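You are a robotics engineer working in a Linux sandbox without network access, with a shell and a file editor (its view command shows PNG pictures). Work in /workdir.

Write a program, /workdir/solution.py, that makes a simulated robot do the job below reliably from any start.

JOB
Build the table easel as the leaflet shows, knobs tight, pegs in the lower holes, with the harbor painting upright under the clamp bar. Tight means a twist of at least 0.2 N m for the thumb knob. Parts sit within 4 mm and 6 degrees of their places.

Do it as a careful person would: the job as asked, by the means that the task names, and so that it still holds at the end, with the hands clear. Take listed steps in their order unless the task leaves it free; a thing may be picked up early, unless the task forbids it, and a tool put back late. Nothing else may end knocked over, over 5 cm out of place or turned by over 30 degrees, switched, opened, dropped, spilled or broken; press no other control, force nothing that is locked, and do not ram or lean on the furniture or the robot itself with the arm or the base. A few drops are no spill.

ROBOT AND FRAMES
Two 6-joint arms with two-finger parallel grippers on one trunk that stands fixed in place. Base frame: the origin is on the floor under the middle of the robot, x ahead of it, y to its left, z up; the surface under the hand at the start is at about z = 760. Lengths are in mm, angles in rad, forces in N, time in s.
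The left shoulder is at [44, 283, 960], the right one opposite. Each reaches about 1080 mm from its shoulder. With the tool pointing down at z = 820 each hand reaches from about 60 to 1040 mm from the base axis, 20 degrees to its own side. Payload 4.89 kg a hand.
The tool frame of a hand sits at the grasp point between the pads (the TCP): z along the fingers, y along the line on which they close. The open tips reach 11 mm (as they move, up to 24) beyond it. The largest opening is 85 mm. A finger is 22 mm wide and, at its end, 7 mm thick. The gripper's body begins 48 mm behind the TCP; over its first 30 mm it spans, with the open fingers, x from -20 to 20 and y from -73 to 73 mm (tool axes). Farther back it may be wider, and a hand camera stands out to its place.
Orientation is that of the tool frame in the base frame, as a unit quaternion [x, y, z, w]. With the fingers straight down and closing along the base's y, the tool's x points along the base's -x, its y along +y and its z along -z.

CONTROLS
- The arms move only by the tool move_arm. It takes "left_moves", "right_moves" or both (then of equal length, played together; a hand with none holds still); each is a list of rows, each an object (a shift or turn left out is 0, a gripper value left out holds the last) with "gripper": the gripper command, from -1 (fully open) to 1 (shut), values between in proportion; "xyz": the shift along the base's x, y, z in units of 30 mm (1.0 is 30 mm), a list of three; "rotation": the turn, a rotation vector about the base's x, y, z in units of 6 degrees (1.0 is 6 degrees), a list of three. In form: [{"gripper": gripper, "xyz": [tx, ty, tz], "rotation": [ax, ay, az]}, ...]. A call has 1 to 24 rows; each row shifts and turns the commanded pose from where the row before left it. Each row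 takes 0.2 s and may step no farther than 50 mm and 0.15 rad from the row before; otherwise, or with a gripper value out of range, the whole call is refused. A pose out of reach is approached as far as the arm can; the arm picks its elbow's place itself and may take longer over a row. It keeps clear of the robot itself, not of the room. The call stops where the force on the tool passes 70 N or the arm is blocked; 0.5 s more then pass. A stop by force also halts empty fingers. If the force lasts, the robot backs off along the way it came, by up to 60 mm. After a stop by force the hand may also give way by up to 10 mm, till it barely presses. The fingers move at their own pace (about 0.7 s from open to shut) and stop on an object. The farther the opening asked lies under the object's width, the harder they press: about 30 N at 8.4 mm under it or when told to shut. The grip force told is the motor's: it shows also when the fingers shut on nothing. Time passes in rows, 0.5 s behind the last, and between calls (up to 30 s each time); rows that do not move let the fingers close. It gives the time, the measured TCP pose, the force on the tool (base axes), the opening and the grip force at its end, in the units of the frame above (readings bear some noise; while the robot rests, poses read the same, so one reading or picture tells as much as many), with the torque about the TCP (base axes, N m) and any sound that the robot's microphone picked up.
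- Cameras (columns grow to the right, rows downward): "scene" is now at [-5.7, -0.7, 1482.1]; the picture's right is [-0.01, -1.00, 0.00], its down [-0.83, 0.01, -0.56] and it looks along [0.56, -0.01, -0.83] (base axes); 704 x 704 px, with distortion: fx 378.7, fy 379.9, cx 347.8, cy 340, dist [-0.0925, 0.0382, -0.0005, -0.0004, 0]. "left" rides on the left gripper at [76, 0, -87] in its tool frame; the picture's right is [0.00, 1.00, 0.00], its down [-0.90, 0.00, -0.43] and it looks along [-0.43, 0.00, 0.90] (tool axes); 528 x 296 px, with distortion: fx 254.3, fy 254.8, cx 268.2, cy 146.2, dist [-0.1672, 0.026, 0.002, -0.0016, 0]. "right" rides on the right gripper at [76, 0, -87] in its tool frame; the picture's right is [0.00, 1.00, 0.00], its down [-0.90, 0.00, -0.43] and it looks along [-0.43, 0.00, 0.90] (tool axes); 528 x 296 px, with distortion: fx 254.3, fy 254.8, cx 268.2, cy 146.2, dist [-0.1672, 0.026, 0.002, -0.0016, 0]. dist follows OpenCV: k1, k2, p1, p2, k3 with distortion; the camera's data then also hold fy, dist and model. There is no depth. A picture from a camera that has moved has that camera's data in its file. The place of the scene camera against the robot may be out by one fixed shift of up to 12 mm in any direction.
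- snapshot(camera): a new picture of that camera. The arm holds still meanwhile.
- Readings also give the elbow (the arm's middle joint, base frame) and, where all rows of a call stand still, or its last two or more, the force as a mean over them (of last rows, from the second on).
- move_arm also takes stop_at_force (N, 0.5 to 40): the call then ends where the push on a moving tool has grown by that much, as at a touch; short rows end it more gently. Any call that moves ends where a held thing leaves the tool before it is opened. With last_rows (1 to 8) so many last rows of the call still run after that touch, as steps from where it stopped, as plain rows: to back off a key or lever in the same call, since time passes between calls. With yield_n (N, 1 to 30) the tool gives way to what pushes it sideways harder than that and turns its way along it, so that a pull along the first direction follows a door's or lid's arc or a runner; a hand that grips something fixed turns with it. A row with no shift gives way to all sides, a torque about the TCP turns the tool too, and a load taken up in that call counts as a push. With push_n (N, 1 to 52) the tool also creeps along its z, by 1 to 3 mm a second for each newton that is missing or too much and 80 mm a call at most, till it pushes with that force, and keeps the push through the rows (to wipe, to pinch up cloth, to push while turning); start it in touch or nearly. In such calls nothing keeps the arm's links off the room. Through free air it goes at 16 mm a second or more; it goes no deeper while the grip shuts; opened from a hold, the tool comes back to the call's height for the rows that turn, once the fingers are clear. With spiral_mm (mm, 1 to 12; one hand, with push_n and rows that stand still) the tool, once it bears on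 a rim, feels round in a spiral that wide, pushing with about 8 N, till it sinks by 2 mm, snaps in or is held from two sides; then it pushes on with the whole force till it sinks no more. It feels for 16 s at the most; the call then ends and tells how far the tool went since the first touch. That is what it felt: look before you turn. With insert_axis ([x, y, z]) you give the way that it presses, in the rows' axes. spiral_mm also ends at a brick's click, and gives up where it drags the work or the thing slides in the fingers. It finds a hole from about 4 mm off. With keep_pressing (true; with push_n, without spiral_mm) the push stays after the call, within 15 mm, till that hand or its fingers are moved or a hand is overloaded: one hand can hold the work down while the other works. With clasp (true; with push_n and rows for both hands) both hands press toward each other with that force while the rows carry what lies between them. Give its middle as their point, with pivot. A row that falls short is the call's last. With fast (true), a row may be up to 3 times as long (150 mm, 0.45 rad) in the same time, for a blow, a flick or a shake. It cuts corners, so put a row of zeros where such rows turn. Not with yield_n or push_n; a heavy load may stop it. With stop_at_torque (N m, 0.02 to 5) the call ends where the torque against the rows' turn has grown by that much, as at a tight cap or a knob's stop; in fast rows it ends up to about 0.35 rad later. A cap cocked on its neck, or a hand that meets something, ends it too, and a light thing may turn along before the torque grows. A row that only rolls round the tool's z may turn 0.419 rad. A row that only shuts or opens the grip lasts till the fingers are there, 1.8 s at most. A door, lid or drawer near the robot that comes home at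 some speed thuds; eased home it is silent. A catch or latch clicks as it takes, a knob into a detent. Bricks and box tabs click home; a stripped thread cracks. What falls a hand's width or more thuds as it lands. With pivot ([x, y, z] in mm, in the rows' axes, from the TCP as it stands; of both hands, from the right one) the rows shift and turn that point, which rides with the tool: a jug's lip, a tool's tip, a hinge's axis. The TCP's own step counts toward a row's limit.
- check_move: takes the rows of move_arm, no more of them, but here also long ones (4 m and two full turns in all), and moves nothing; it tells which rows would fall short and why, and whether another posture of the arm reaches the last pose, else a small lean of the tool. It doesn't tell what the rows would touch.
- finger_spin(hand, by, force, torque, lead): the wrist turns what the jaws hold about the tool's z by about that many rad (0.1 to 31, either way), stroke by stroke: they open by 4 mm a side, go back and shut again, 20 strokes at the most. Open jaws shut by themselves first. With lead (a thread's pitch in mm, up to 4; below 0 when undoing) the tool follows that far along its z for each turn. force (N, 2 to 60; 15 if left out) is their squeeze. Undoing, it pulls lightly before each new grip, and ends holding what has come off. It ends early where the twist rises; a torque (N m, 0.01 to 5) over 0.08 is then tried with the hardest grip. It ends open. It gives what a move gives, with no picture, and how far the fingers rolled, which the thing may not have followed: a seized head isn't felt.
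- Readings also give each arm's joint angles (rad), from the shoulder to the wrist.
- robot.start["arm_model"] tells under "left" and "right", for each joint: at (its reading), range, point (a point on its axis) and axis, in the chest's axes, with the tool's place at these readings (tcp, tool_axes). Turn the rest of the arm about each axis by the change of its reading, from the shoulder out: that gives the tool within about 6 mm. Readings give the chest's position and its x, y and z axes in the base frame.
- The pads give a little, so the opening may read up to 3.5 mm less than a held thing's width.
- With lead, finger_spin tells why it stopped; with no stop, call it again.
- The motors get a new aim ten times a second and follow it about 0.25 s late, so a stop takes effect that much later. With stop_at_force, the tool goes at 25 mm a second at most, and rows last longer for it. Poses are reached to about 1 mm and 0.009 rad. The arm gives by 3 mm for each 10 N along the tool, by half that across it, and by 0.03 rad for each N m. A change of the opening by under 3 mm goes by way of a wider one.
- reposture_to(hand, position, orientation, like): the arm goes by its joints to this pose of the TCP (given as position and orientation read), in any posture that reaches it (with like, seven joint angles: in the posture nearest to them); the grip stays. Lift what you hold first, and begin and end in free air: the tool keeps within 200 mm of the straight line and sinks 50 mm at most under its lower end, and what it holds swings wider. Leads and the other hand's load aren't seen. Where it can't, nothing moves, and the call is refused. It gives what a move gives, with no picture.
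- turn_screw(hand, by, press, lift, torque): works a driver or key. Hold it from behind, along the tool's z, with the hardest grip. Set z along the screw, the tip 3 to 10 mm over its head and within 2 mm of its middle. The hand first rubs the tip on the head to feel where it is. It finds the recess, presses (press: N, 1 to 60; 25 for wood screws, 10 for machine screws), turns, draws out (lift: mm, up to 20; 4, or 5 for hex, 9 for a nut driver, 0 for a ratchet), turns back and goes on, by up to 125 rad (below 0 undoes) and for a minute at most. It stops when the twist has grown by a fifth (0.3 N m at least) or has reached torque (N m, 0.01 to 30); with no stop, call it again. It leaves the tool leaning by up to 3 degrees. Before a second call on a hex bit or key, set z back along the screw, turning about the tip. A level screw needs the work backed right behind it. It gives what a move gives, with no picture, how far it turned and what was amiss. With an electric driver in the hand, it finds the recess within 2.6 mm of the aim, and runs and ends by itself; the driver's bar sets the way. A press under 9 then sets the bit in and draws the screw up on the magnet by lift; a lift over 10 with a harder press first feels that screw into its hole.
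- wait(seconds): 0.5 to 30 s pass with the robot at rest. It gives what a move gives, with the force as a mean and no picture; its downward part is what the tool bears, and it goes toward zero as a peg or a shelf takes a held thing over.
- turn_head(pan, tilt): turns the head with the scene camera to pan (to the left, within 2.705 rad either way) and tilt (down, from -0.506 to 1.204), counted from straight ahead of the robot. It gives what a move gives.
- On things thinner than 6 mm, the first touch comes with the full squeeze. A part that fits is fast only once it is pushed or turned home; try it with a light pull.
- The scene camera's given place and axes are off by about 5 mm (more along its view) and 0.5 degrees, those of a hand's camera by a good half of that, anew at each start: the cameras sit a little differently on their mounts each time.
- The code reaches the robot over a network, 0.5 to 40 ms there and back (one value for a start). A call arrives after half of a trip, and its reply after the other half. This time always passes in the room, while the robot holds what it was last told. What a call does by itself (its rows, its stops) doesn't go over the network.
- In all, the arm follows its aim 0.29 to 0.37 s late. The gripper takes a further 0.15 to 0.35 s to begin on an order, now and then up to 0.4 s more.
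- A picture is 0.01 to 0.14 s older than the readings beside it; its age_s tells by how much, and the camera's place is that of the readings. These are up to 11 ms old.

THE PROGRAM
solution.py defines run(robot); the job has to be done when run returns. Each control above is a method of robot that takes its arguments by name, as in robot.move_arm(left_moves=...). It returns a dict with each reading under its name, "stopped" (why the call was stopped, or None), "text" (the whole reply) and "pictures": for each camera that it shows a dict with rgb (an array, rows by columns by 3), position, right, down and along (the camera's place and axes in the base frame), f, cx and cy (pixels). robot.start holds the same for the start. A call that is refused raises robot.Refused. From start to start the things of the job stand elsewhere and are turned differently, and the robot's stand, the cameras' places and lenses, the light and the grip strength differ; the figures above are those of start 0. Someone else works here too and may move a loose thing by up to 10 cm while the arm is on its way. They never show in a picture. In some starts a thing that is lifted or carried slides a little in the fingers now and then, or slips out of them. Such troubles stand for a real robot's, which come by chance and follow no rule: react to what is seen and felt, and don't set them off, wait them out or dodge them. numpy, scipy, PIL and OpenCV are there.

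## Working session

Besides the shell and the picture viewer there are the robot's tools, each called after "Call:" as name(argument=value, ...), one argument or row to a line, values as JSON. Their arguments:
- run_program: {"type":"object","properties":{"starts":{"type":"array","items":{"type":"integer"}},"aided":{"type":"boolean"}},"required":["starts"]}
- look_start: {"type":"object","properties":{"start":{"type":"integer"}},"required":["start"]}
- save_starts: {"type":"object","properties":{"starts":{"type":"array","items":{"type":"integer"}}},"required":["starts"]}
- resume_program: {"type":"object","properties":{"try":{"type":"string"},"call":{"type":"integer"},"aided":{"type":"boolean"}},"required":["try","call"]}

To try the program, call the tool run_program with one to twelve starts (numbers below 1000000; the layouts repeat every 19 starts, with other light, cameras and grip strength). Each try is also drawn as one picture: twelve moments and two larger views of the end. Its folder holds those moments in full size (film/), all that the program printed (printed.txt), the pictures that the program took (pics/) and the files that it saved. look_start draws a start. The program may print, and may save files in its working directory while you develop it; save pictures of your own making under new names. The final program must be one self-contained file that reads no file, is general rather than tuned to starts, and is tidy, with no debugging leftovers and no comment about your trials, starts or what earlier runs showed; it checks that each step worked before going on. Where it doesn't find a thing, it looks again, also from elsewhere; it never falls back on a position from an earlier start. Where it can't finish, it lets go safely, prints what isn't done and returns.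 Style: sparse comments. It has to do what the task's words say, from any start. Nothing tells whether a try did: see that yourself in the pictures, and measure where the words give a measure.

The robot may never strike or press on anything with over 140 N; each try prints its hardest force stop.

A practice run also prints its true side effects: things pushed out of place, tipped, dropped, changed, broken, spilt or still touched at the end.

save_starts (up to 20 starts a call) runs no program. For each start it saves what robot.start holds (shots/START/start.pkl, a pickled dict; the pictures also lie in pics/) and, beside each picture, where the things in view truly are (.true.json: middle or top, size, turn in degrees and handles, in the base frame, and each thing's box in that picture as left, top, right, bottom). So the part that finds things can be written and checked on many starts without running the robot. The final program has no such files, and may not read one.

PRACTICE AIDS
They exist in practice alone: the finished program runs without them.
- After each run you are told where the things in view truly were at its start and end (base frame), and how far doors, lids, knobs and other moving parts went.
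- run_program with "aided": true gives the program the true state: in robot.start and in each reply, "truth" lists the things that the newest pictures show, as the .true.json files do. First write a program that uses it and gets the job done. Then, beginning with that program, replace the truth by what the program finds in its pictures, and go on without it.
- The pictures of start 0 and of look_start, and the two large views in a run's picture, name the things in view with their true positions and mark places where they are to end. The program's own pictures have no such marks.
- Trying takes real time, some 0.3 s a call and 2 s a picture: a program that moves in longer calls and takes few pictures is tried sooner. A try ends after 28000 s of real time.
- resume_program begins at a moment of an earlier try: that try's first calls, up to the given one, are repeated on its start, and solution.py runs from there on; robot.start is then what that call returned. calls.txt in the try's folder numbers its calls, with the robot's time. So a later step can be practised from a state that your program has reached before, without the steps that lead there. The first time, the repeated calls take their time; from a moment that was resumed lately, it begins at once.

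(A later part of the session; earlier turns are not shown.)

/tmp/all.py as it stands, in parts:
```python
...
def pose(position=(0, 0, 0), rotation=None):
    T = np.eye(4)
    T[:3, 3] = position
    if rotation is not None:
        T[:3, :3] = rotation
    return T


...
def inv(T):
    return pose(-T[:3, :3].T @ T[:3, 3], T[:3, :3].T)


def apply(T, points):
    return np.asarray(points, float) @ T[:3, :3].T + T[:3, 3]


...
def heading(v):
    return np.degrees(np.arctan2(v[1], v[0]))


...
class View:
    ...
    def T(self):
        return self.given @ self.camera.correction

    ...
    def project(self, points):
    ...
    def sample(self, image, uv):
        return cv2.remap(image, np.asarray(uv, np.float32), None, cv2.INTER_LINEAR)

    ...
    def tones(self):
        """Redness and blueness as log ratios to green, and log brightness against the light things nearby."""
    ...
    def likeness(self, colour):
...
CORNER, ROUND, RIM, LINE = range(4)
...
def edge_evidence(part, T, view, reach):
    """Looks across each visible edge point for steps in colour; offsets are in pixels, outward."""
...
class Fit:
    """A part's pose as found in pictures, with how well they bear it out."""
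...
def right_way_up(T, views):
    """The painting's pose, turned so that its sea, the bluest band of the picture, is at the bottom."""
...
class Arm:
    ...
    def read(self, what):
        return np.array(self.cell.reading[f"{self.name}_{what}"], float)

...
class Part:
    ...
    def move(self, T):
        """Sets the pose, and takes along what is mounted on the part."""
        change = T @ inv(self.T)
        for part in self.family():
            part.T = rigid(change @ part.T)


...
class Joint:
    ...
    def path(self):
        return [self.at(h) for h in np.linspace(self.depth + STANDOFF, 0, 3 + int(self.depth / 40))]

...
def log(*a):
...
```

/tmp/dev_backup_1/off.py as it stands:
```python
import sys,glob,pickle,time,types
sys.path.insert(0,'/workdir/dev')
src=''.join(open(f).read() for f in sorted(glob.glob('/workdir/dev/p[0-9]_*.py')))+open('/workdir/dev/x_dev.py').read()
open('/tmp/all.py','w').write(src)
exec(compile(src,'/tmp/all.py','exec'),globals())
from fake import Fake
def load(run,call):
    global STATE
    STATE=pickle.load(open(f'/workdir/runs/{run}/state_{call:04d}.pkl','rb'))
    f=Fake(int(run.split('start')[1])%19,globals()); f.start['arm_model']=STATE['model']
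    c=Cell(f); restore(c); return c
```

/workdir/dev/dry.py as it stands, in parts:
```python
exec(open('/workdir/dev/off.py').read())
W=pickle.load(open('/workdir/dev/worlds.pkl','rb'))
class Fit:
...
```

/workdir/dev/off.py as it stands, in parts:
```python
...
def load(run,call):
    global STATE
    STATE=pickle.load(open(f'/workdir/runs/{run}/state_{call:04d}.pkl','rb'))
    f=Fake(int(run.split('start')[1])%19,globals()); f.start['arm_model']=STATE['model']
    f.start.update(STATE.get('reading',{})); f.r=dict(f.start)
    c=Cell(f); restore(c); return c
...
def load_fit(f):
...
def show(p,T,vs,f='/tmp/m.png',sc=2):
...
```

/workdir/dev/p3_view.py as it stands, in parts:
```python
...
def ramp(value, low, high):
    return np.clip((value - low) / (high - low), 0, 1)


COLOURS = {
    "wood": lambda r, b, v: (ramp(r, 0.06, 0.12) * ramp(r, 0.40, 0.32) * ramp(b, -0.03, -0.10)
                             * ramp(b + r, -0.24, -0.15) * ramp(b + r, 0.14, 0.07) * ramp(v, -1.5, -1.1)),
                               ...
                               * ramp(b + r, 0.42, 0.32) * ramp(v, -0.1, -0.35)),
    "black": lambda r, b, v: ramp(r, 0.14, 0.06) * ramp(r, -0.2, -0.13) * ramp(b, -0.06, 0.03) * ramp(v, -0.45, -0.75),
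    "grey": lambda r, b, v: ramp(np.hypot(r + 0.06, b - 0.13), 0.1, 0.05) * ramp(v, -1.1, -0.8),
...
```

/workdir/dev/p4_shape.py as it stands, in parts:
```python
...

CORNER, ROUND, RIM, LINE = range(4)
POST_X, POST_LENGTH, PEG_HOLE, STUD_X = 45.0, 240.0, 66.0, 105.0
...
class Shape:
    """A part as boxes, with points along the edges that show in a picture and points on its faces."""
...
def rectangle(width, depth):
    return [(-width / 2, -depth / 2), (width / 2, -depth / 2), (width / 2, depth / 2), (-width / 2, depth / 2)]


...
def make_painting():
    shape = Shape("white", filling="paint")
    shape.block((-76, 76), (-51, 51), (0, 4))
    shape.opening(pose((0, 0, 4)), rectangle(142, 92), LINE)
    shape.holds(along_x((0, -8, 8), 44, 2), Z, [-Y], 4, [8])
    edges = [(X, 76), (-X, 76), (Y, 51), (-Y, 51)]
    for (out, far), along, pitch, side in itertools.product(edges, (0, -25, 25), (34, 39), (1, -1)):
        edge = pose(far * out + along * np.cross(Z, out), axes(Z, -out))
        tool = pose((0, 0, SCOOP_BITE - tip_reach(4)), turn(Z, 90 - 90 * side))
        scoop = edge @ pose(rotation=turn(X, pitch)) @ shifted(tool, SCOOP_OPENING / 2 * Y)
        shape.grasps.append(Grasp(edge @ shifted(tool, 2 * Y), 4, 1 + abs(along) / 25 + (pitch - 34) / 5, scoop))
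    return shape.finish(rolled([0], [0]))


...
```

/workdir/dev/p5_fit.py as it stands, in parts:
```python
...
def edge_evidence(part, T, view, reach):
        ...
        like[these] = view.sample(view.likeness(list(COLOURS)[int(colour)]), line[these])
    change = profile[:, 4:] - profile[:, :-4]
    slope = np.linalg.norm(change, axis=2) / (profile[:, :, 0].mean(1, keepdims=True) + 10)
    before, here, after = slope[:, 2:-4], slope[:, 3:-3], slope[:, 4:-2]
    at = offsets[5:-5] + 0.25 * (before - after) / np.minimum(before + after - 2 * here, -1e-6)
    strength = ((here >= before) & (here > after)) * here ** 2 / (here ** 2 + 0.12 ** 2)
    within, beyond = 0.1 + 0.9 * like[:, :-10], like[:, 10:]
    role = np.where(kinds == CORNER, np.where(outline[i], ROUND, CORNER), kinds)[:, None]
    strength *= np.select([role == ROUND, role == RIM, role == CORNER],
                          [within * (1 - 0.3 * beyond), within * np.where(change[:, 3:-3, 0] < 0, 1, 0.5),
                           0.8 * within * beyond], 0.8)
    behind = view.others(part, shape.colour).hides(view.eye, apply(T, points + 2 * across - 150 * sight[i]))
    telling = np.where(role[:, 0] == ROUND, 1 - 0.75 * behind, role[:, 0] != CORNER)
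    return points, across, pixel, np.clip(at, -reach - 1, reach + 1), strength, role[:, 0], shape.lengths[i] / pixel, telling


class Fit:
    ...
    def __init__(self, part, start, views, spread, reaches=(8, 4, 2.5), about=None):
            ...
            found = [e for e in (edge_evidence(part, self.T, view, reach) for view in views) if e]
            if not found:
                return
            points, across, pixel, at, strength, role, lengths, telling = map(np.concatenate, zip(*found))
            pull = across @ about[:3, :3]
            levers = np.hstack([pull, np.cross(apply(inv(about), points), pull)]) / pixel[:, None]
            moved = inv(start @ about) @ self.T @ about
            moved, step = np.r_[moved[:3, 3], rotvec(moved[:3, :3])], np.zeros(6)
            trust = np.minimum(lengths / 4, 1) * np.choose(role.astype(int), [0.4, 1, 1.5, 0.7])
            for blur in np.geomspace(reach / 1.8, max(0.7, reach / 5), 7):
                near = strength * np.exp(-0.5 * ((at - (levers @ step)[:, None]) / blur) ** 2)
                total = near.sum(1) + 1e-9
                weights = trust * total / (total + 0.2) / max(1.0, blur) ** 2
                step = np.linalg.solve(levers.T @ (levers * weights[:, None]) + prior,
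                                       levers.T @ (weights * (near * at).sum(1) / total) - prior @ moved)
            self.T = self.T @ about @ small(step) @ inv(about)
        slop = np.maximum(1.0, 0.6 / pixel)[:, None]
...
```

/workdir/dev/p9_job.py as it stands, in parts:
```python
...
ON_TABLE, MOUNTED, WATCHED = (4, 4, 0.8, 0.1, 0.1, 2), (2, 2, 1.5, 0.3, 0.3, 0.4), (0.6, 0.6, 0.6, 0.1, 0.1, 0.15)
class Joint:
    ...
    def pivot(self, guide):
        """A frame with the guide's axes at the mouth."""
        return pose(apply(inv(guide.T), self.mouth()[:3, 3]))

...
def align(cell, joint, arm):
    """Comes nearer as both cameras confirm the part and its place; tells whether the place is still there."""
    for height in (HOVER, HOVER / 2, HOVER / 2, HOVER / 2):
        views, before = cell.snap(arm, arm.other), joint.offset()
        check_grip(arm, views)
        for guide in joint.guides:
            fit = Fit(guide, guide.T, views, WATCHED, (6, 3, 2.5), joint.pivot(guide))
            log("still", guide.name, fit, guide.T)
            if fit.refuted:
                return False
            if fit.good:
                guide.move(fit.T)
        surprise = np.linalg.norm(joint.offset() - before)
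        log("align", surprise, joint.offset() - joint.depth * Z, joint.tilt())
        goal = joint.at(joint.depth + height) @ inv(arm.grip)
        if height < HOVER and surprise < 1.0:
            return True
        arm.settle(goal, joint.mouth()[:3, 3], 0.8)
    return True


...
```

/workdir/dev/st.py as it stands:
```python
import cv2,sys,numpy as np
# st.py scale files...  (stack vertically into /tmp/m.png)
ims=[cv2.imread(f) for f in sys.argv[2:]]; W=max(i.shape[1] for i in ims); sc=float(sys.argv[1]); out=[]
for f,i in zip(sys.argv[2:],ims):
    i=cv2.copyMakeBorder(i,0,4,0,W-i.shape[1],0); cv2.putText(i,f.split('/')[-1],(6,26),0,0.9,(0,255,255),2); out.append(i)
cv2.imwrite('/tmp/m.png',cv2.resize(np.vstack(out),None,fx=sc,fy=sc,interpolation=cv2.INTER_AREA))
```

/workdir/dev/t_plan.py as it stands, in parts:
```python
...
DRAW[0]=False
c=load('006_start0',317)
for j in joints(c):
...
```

View /tmp/m1.png

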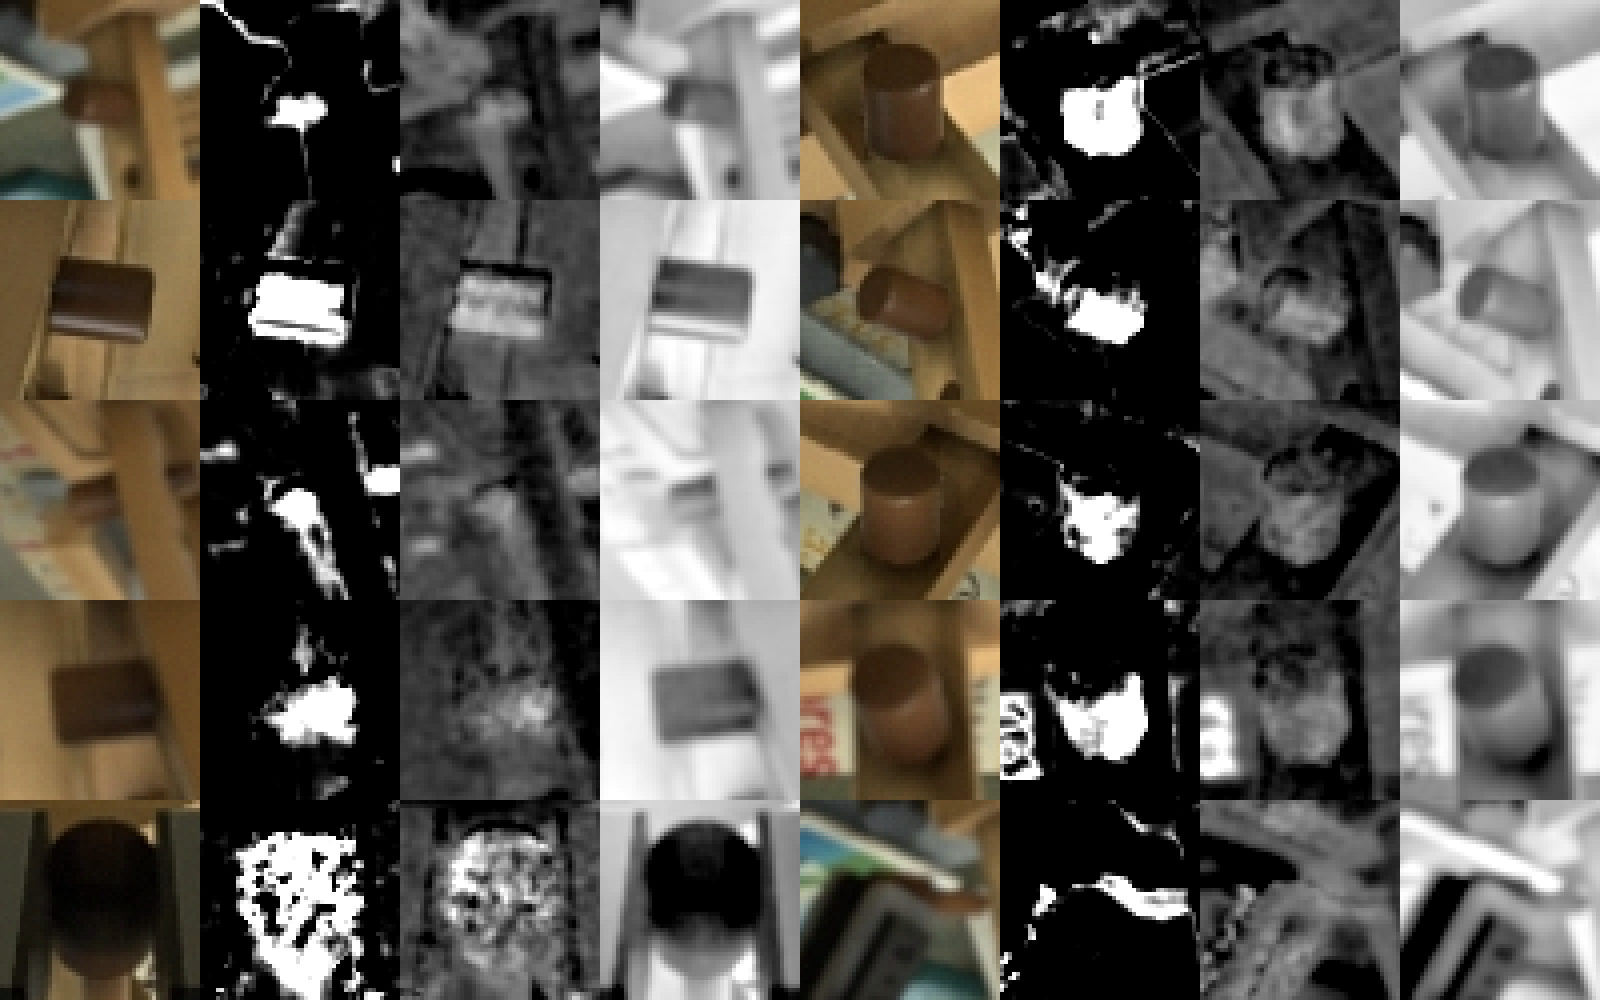

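View /tmp/m.png

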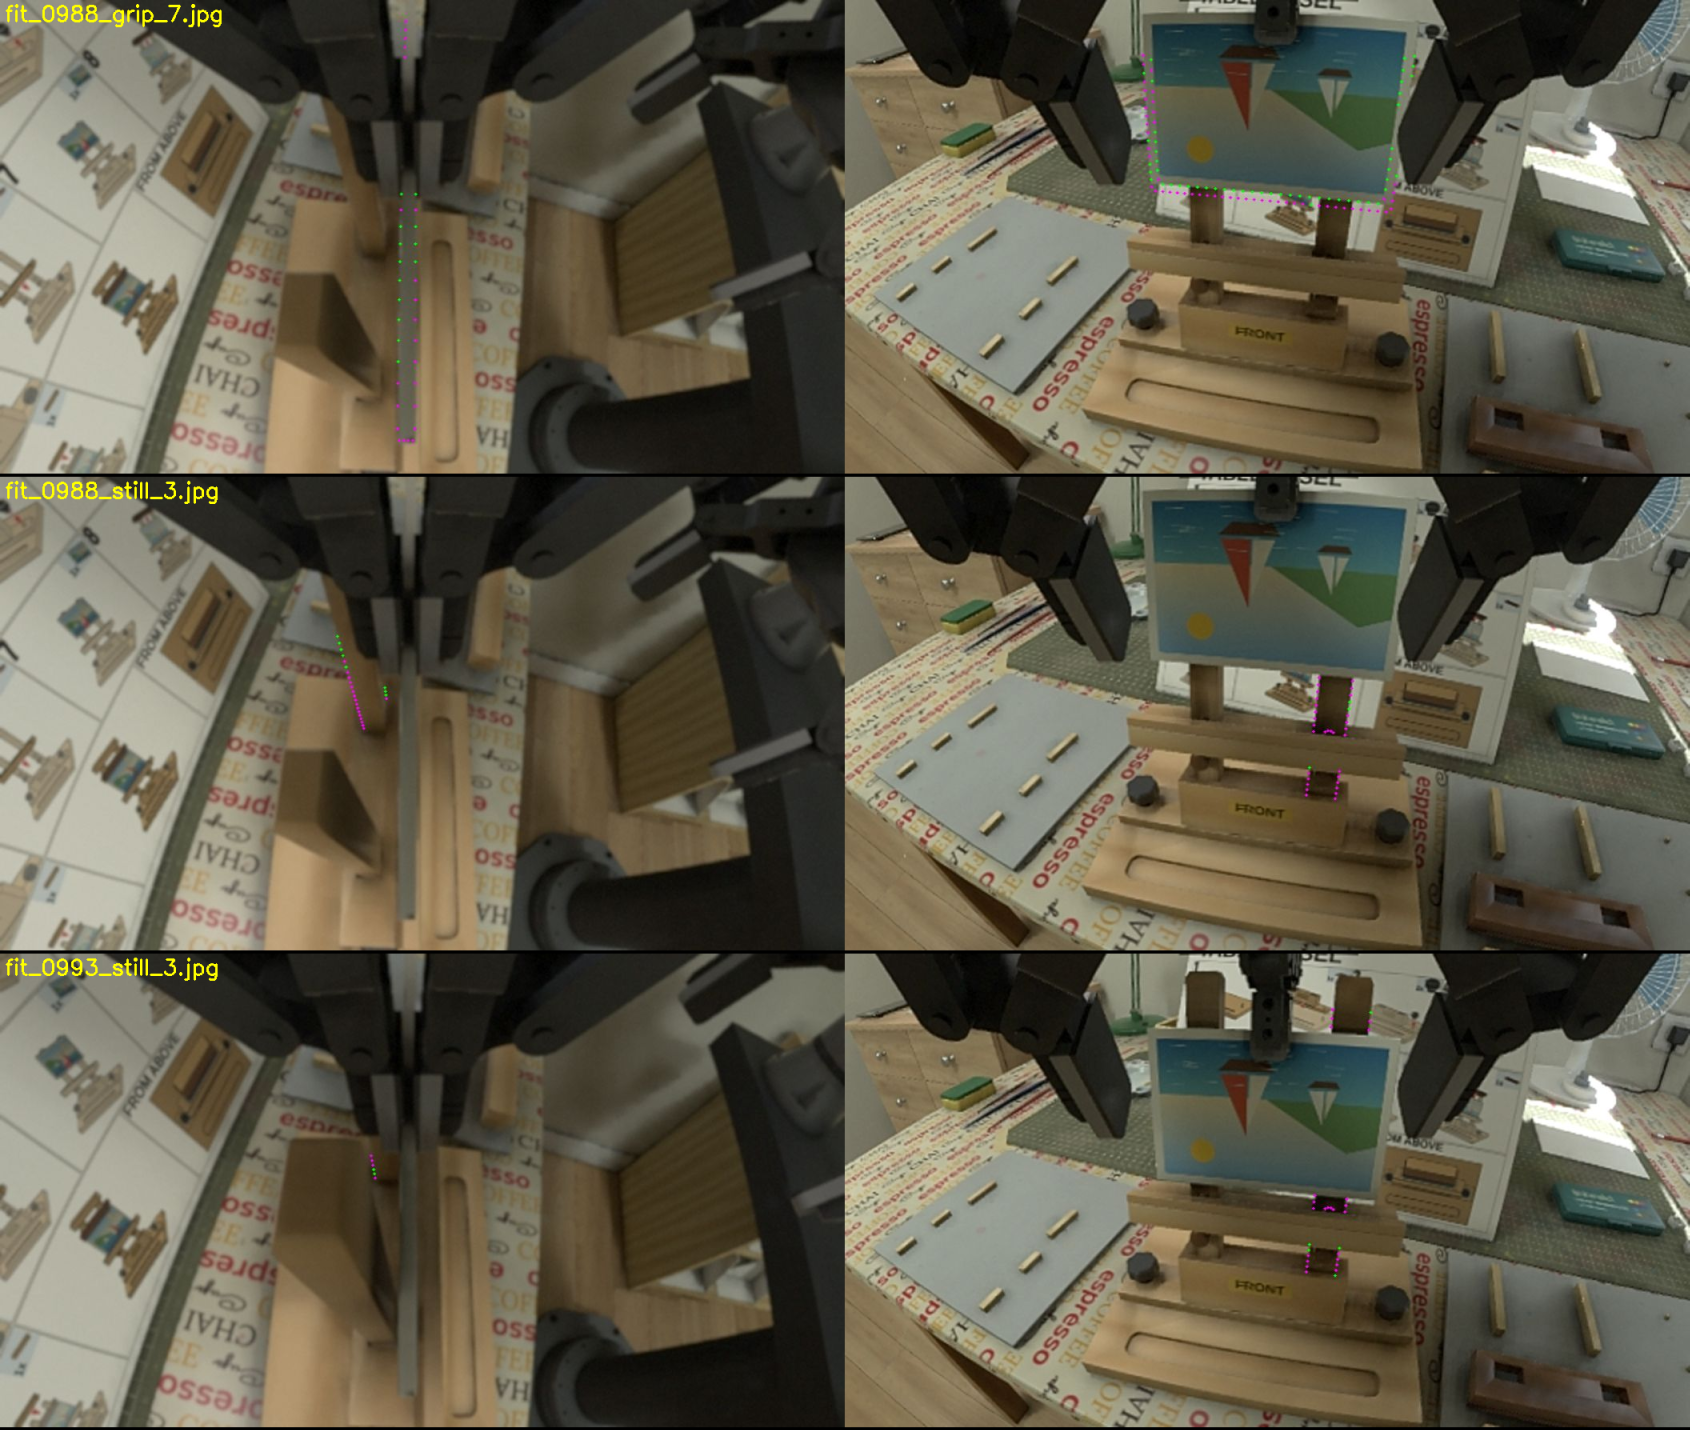

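```bash
cd /workdir; cat > /tmp/a.py <<'E'
exec(open('/workdir/dev/off.py').read())
W=pickle.load(open('/workdir/dev/worlds.pkl','rb'))
print('painting headings',{n:round(heading(w[7][:3,0])) for n,w in W.items()})
c=load('006_start0',317); print('state',heading(c.painting.T[:3,0]))
p,vs,args=load_fit('runs/012_start0/fit_0928_track_7.pkl'); print(heading(p.T[:3,0]),heading(right_way_up(p.T,vs)[:3,0]))
S=collections.defaultdict(list); F=[]
bad=('0678','0781','0842','0671','0774','0835')
for f in sorted(glob.glob('runs/012_start0/fit_*.pkl')):
    if any(b in f for b in bad) or (f.endswith('_6.pkl') and f>'runs/012_start0/fit_1075'): continue
    p,vs,args=load_fit(f); F.append((f,p,p.T,vs,args))
    for v in vs:
        e=edge_evidence(p,p.T,v,2.5)
        if e is None: continue
        pts,ac,px,at,st,role,ln,tel=e; k=role==ROUND
        if not k.any(): continue
        uv=v.project(apply(p.T,pts[k]-2.5*ac[k]*px[k,None]))[:,None]
        r,b,l=[v.sample(x,uv)[:,0] for x in v.tones()]
        S[p.shape.colour].append(np.column_stack([r-v.camera.cloth[0],b-v.camera.cloth[1],l,v.sample(v.likeness(p.shape.colour),uv)[:,0]]))
ims=[]
for k,a in S.items():
    a=np.vstack(a); print(k,len(a),'like mean %.2f'%a[:,3].mean())
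    for name,x in (('r',a[:,0]),('b',a[:,1]),('b+r',a[:,0]+a[:,1]),('v',a[:,2])): print('   ',name,np.percentile(x,[1,5,25,50,75,95,99]))
    row=[]
    for x,y in ((a[:,0],a[:,1]),(a[:,2]/3+.6,a[:,0]+a[:,1])):
        im=np.zeros((400,400,3),np.uint8)
        for g in np.arange(-.6,.8,.2): cv2.line(im,(int((g+.3)*400),0),(int((g+.3)*400),400),(70,70,70) if abs(g)>.01 else (150,150,150)); cv2.line(im,(0,int((.4-g)*400)),(400,int((.4-g)*400)),(70,70,70) if abs(g)>.01 else (150,150,150))
        for u,w,l in zip(x,y,a[:,3]):
            i,j=int((.4-w)*400),int((u+.3)*400)
            if 0<=i<400 and 0<=j<400: im[i,j]=(0,255,0) if l>.4 else (255,0,255)
        cv2.putText(im,k,(5,20),0,.7,(255,255,255)); row.append(im)
    ims.append(np.vstack(row))
cv2.imwrite('/tmp/m.png',np.hstack(ims))
E
OMP_NUM_THREADS=1 python /tmp/a.py
```

```text
painting headings {1: -90, 4: -90, 6: -90, 7: -90, 11: -90, 12: -90, 13: -90, 14: -90, 16: -90, 17: -90, 18: -90}
state 90.01283715335488
89.75692996292493 -90.24307003707509
wood 9443 like mean 0.95
    r [0.12 0.15 0.18 0.19 0.22 0.26 0.34]
    b [-0.5  -0.39 -0.28 -0.22 -0.18 -0.12 -0.08]
    b+r [-0.21 -0.14 -0.07 -0.02  0.01  0.05  0.08]
    v [-1.47 -1.11 -0.67 -0.35 -0.11 -0.02  0.05]
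walnut 1925 like mean 0.68
    r [0.02 0.12 0.2  0.25 0.3  0.37 0.41]
    b [-0.51 -0.42 -0.25 -0.16 -0.06  0.08  0.12]
    b+r [-0.15 -0.09  0.03  0.09  0.15  0.21  0.23]
    v [-1.85 -1.64 -1.25 -0.88 -0.6  -0.16 -0.01]
white 1282 like mean 0.72
    r [-0.23 -0.12 -0.02 -0.01  0.    0.04  0.1 ]
    b [-0.18 -0.06 -0.01  0.05  0.08  0.17  0.22]
    b+r [-0.23 -0.06 -0.01  0.03  0.06  0.08  0.09]
    v [-0.81 -0.57 -0.32 -0.08  0.07  0.18  0.23]
```

View /tmp/m.png

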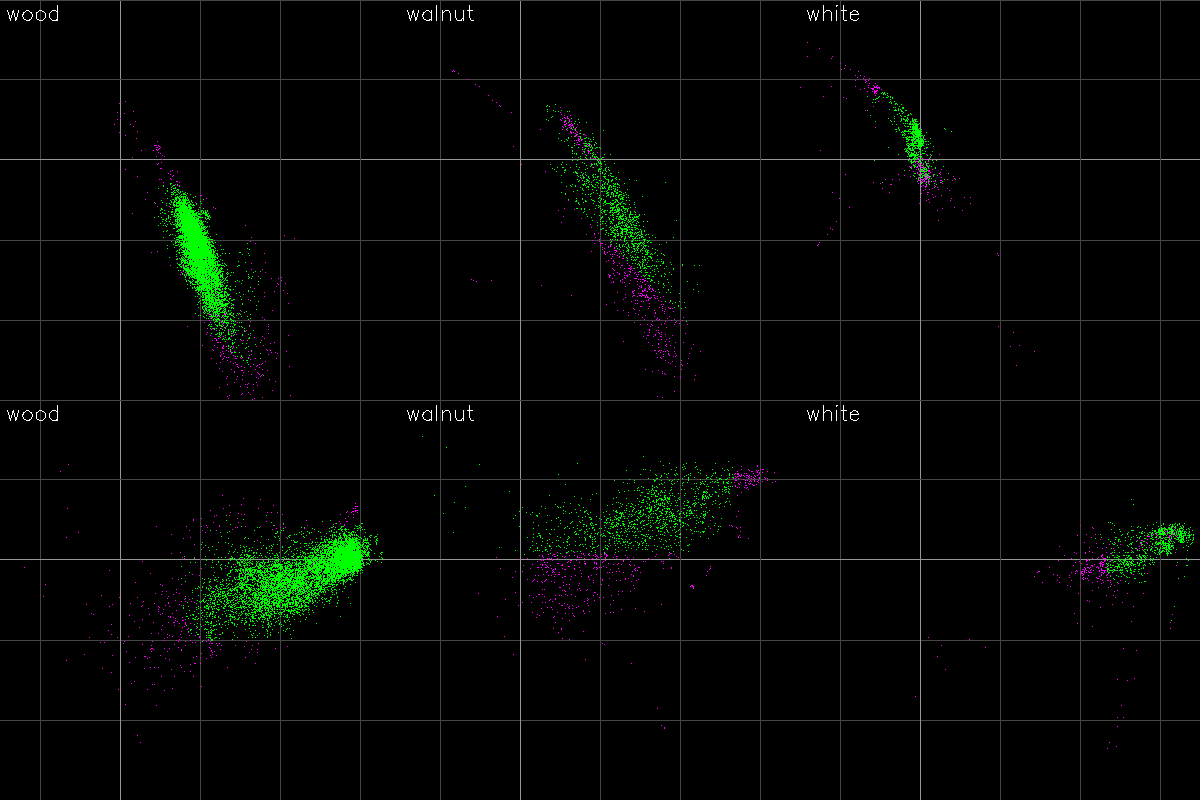

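```bash
cd /workdir; cat dev/t_find.py | head -60; cat dev/worlds.py; cat dev/data.py | head -50
```

```text
import sys; sys.path.insert(0,'/workdir/dev')
from data import *
L=[('base',BASE),('socket rail',RAIL),('ledge',LEDGE),('easel post',POST),('easel post',POST),('top rail',TOP),('clamp bar',CLAMP),('painting',PAINTING),('peg',PEG),('peg',PEG),('thumb knob',KNOB),('thumb knob',KNOB),('board',BOARD),('board',BOARD)]
for s in list(map(int,sys.argv[1:])) or STARTS:
    if s: cams,vs,sc=load_cal(s)
    else:
        cams,vs=load_run('runs/006_start0'); vs=vs[1:13]
        for c in('left','right'): w=[v for v in vs if v.cam==c]; learn_cloth(w); calibrate(w)
    tr=truth(s); out=[]
    for n,sh in L:
        p=Part(n,sh); f=search(p,vs,(400,1000),(-760,760))
        if f is None: out.append(n+' NONE'); continue
        for v in vs: v.things[p]=sh.opaque.at(f.T)
        m=apply(f.T,sh.middle); e=min(np.linalg.norm((np.array(x['centre'])-m)[:2]) for x in tr if n in x['name'])
        out.append('%s %.0f %.2f %.2f'%(n[-4:],e,f.support,f.weakest))
    print(s,' | '.join(out),flush=True)
import sys; sys.path.insert(0,'/workdir/dev')
from data import *
L=[('base',BASE),('socket rail',RAIL),('ledge',LEDGE),('easel post',POST),('easel post',POST),('top rail',TOP),('clamp bar',CLAMP),('painting',PAINTING),('peg',PEG),('peg',PEG),('thumb knob',KNOB),('thumb knob',KNOB),('board',BOARD),('board',BOARD)]
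W={}
for s in STARTS:
    cams,vs,sc=load_cal(s); out=[]
    for n,sh in L:
        p=Part(n,sh); f=search(p,vs,(400,1000),(-760,760))
        for v in vs: v.things[p]=sh.opaque.at(f.T)
        out.append(f.T)
    learn_cloth([sc]); p=Part('l',LEAFLET); out.append(Fit(p,find_leaflet(sc),vs+[sc],(15, 15, 1, 1, 0.5, 2), (14, 8, 4)).T)
    W[s]=out; print(s,heading(out[7][:3,0]),out[-1][:3,3],flush=True)
pickle.dump(W,open('/workdir/dev/worlds.pkl','wb'))
import sys,json,glob,pickle,time,os
G={}
src=''.join(open(f).read() for f in sorted(glob.glob('/workdir/dev/p[0-9]_*.py')))
open('/tmp/all.py','w').write(src)
exec(compile(src,'/tmp/all.py','exec'),globals())
def picture(f):
    d=json.load(open(f[:-4]+'.json')); d['rgb']=cv2.imread(f)[:,:,::-1].copy(); return d
def load_run(path,skip=('000',)):
    cams={c:Camera() for c in ('left','right','scene')}; vs=[]
    for f in sorted(glob.glob(path+'/pics/*.png')):
        n,c=f.split('/')[-1][:-4].split('_')
        if n in skip: continue
        v=View(picture(f),cams[c],Boxes(),{}); v.name=n; v.cam=c
        if c!='scene': v.blockers=(pads(85)+linkage(85)).at(v.given@inv(MOUNT)).grown(1.5)
        vs.append(v)
    return cams,vs
def truth(s):
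    out={}
    for c in ['scene','left','right']:
        for t in json.load(open(f'/workdir/shots/{s%19}/pics/000_{c}.true.json'))['things']: out[(t['name'],tuple(t['centre']))]=t
    return list(out.values())
def bright(im): return np.clip(255*(im/255.)**0.8*1.15,0,255).astype(np.uint8)
def tile(ims,cols,f):
    H=max(i.shape[0] for i in ims); W=max(i.shape[1] for i in ims)
    ims=[cv2.copyMakeBorder(i,0,H-i.shape[0],0,W-i.shape[1],0) for i in ims]
    while len(ims)%cols: ims.append(ims[0]*0)
    cv2.imwrite(f,np.vstack([np.hstack(ims[i:i+cols]) for i in range(0,len(ims),cols)])[:,:,::-1])
STARTS=[1,4,6,7,11,12,13,14,16,17,18]
def overlay(v,items,sc=4,pad=25,crop=True,reach=2.5):
    im=cv2.resize(bright(v.rgb),None,fx=sc,fy=sc,interpolation=cv2.INTER_CUBIC); U=[]
    for part,T in items:
        e=edge_evidence(part,T,v,reach)
        if e is None: continue
        uv=(v.project(apply(T,e[0]))+.5)*sc-.5; U.append(uv)
        m=(e[4]*np.exp(-.5*(e[3]/np.maximum(1,.6/e[2])[:,None])**2)).max(1)
        for p,k,r in zip(uv,m,e[5]): cv2.circle(im,tuple(np.round(p*16).astype(int)),max(14,int(4.5*sc)),((0,255,0) if r else (0,255,255)) if k>.4 else ((255,0,255) if r else (0,0,255)),-1,cv2.LINE_AA,4)
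    if U and crop:
        U=np.vstack(U); a=np.maximum(U.min(0)-pad,0).astype(int); b=(U.max(0)+pad).astype(int); im=im[a[1]:b[1],a[0]:b[0]]
    return np.ascontiguousarray(im[::-1,::-1])
def load_cal(s):
    cams,vs=load_run(f'/workdir/runs/005_start{s}'); cal=pickle.load(open('/workdir/dev/cal005.pkl','rb'))
    for c in('left','right'): cams[c].cloth,cams[c].correction=cal[s,c]
    return cams,[v for v in vs if v.cam!='scene'],[v for v in vs if v.cam=='scene'][0]
np.set_printoptions(precision=2,suppress=True,linewidth=200)
```

```bash
cd /workdir; export OMP_NUM_THREADS=1; (python dev/t_find.py > /tmp/find_old.txt 2>&1 &) ; sleep 3; python - <<'E'
f='dev/p3_view.py'
s=open(f).read()
a=s.index('    "wood": lambda'); b=s.index('    "black": lambda')
s=s[:a]+'''    "wood": lambda r, b, v: (ramp(r + 0.37 * b, 0.03, 0.07) * ramp(r + 0.37 * b, 0.22, 0.17) * ramp(b, -0.03, -0.10)
                             * ramp(b - 0.25 * v, -0.48, -0.36) * ramp(v, -2.0, -1.6)),
    "walnut": lambda r, b, v: (ramp(r + 0.37 * b, 0.11, 0.15) * ramp(r + 0.37 * b, 0.40, 0.30) * ramp(r, 0.03, 0.10)
                               * ramp(v - 0.8 * b, -0.05, -0.3)),
    "card": lambda r, b, v: ramp(np.hypot(r, 0.6 * (b - 0.03)), 0.16, 0.1) * ramp(v, -1.1, -0.7),
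'''+s[b:]
open(f,'w').write(s)
f='dev/p4_shape.py'
s=open(f).read()
s=s.replace('Shape("white", filling="paint")','Shape("card", filling="paint")')
open(f,'w').write(s)
E
cat > dev/t_refit.py <<'E'
exec(open('/workdir/dev/off.py').read())
for f in sorted(sum((glob.glob(a) for a in sys.argv[1:]),[])):
    p,vs,(start,a,k)=load_fit(f); fit=Fit(p,start,vs,*a,**k); D=inv(p.T)@fit.T
    print(os.path.basename(f)[4:-4],p.name,'%.2f %.2f %d'%(fit.support,fit.weakest,fit.length),D[:3,3].round(1))
E
python dev/t_refit.py 'runs/012_start0/fit_*_[789].pkl' 'runs/012_start0/fit_0988*' 'runs/012_start0/fit_0993*' 'runs/012_start0/fit_10[67]*_6.pkl'; python dev/t_find.py > /tmp/find_new.txt 2>&1; cat /tmp/find_old.txt; echo; cat /tmp/find_new.txt
```

```text
0457_track_8 peg 0.81 0.72 349 [-0.  0.  0.]
0461_lastlook_8 peg 0.67 0.60 160 [ 0.   0.1 -0. ]
0465_lastlook_8 peg 0.64 0.60 182 [0.  0.1 0. ]
0479_grip_8 peg 0.56 0.49 189 [ 0.3 -1.2  0.6]
0483_grip_8 peg 0.66 0.61 181 [-0.   0.1  0. ]
0488_grip_8 peg 0.70 0.64 173 [ 0.5 -1.7  0.7]
0504_seat_8 peg 0.64 0.62 175 [ 0.   0.3 -0.1]
0514_seat_8 peg 0.73 0.71 203 [0.1 0.  0.2]
0529_track_9 peg 0.77 0.62 340 [0. 0. 0.]
0534_lastlook_9 peg 0.64 0.54 159 [0.  0.2 0. ]
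0538_lastlook_9 peg 0.63 0.58 182 [-0.   0.1  0. ]
0556_grip_9 peg 0.60 0.48 161 [ 0.4 -0.1 -0.1]
0562_grip_9 peg 0.60 0.58 169 [-0.1 -0.  -0.1]
0604_seat_9 peg 0.62 0.52 164 [ 0.1  0.6 -0.2]
0612_seat_9 peg 0.67 0.66 234 [0.2 0.3 0.1]
0671_refind_9 peg 0.59 0.58 59 [-0.1 -0.   0. ]
0678_track_9 peg 0.07 0.06 371 [-0.3  0.1 -0.1]
0774_refind_9 peg 0.41 0.33 35 [-0.9  1.5  0.2]
0781_track_9 peg 0.10 0.06 269 [-0.4  0.5  1.6]
0835_refind_9 peg 0.47 0.31 88 [-0.  -0.5 -0.1]
0842_track_9 peg 0.06 0.05 375 [-0.2 -1.1  0.2]
0928_track_7 painting 0.59 0.55 2476 [-0.   0.3 -0.2]
0933_lastlook_7 painting 0.66 0.57 935 [-0.2 -0.  -0.7]
0937_lastlook_7 painting 0.62 0.50 870 [-1.1 -0.2 -0.8]
0962_grip_7 painting 0.54 0.51 2529 [-0.1 -0.  -0. ]
0967_grip_7 painting 0.55 0.53 1779 [-0.3  0.1  0.2]
Still running in the background as job /tmp/bash_jobs.1000/2643dc256b9f (pid 3915).Traceback (most recent call last):
  File "/workdir/dev/t_refit.py", line 3, in <module>
    p,vs,(start,a,k)=load_fit(f); fit=Fit(p,start,vs,*a,**k); D=inv(p.T)@fit.T
                     ~~~~~~~~^^^
  File "<string>", line 20, in load_fit
_pickle.UnpicklingError: invalid load key, '\xff'.
```

```bash
cd /workdir; export OMP_NUM_THREADS=1; python - <<'E'
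def sub(f,a,b,n=1):
    s=open(f).read(); assert s.count(a)>=1,(f,a); open(f,'w').write(s.replace(a,b) if n==0 else s.replace(a,b,n))
sub('dev/p4_shape.py',"CORNER, ROUND, RIM, LINE = range(4)","CORNER, ROUND, RIM, LINE, BORDER = range(5)")
sub('dev/p4_shape.py',"rectangle(142, 92), LINE)","rectangle(142, 92), BORDER)")
sub('dev/p5_fit.py','''np.select([role == ROUND, role == RIM, role == CORNER],
                          [within * (1 - 0.3 * beyond), within * np.where(change[:, 3:-3, 0] < 0, 1, 0.5),
                           0.8 * within * beyond], 0.8)''','''np.select([role == ROUND, role == RIM, role == CORNER, role == BORDER],
                          [within * (1 - 0.3 * beyond), within * np.where(change[:, 3:-3, 0] < 0, 1, 0.5),
                           0.8 * within * beyond, within * (1 - 0.8 * beyond)], 0.8)''')
sub('dev/p5_fit.py',"[0.4, 1, 1.5, 0.7]","[0.4, 1, 1.5, 0.7, 1.2]")
sub('dev/p9_job.py','''        for guide in joint.guides:
            fit = Fit(guide, guide.T, views, WATCHED, (6, 3, 2.5), joint.pivot(guide))
            log("still", guide.name, fit, guide.T)
            if fit.refuted:
                return False
            if fit.good:
                guide.move(fit.T)
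''','''        fits = [Fit(guide, guide.T, views, WATCHED, (6, 3, 2.5), joint.pivot(guide)) for guide in joint.guides]
        for guide, fit in zip(joint.guides, fits):
            log("still", guide.name, fit, guide.T)
            if fit.good:
                guide.move(fit.T)
        if not any(fit.good for fit in fits) and Fit(cell.base, cell.base.T, views, MOUNTED, (4, 2.5)).refuted:
            return False
''')
E
cat > /tmp/a.py <<'E'
exec(open('/workdir/dev/off.py').read())
for n in ('0928_track_7','0933_lastlook_7','0937_lastlook_7','0962_grip_7','0967_grip_7','0988_grip_7','0993_grip_7','1017_grip_7'):
    p,vs,(start,a,k)=load_fit(f'runs/012_start0/fit_{n}.pkl'); T=p.T
    fit=max((Fit(p,T@pose(d),vs,*a,**k) for d in ((0,0,0),(0,5,0),(0,-5,0))),key=lambda f:f.merit); D=inv(p.T)@fit.T
    print(n,p.name,'%.2f %.2f %d'%(fit.support,fit.weakest,fit.length),D[:3,3].round(1))
    if n[:4] in('0928','0967','0988'): show(p,fit.T,vs[-2:],f'/tmp/m{n[:4]}.png')
E
python /tmp/a.py; python dev/st.py 0.9 /tmp/m0928.png /tmp/m0967.png /tmp/m0988.png; grep -A12 painting shots/0/pics/000_scene.true.json | tr -d '\n ' | cut -c1-400
```

```text
0928_track_7 painting 0.65 0.60 2474 [-0.1  0.2 -0.3]
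0933_lastlook_7 painting 0.71 0.61 927 [ 0.3 -0.6 -1.2]
0937_lastlook_7 painting 0.69 0.56 884 [-0.5 -0.8 -1.5]
0962_grip_7 painting 0.59 0.53 2531 [-0.  -0.4 -0.3]
0967_grip_7 painting 0.59 0.56 1778 [-0.3 -0.2  0. ]
0988_grip_7 painting 0.68 0.61 921 [-0.2  5.2 -0.4]
0993_grip_7 painting 0.64 0.57 1220 [-0.1  0.  -0. ]
1017_grip_7 painting 0.66 0.57 1196 [-0.1 -0.1 -0. ]
{"time_s":0.0,"things":[{"name":"easelbase","centre":[660.0,-2.0,779.0],"size":[260.0,170.0,39.0],"yaw":-81.0,"tilt":0,"foot_top_z":[760.0,799.0],"box":[291,247,406,314]},{"name":"socketrail","centre":[752.0,318.0,796.0],"size":[248.0,41.0,55.0],"yaw":-92.0,"tilt":0,"foot_top_z":[768.0,823.0],"box":[179,236,274,263]},{"name":"easelpost","centre":[572.0,324.0,783.0],"size":[240.0,22.0,14.0],"yaw":-
```

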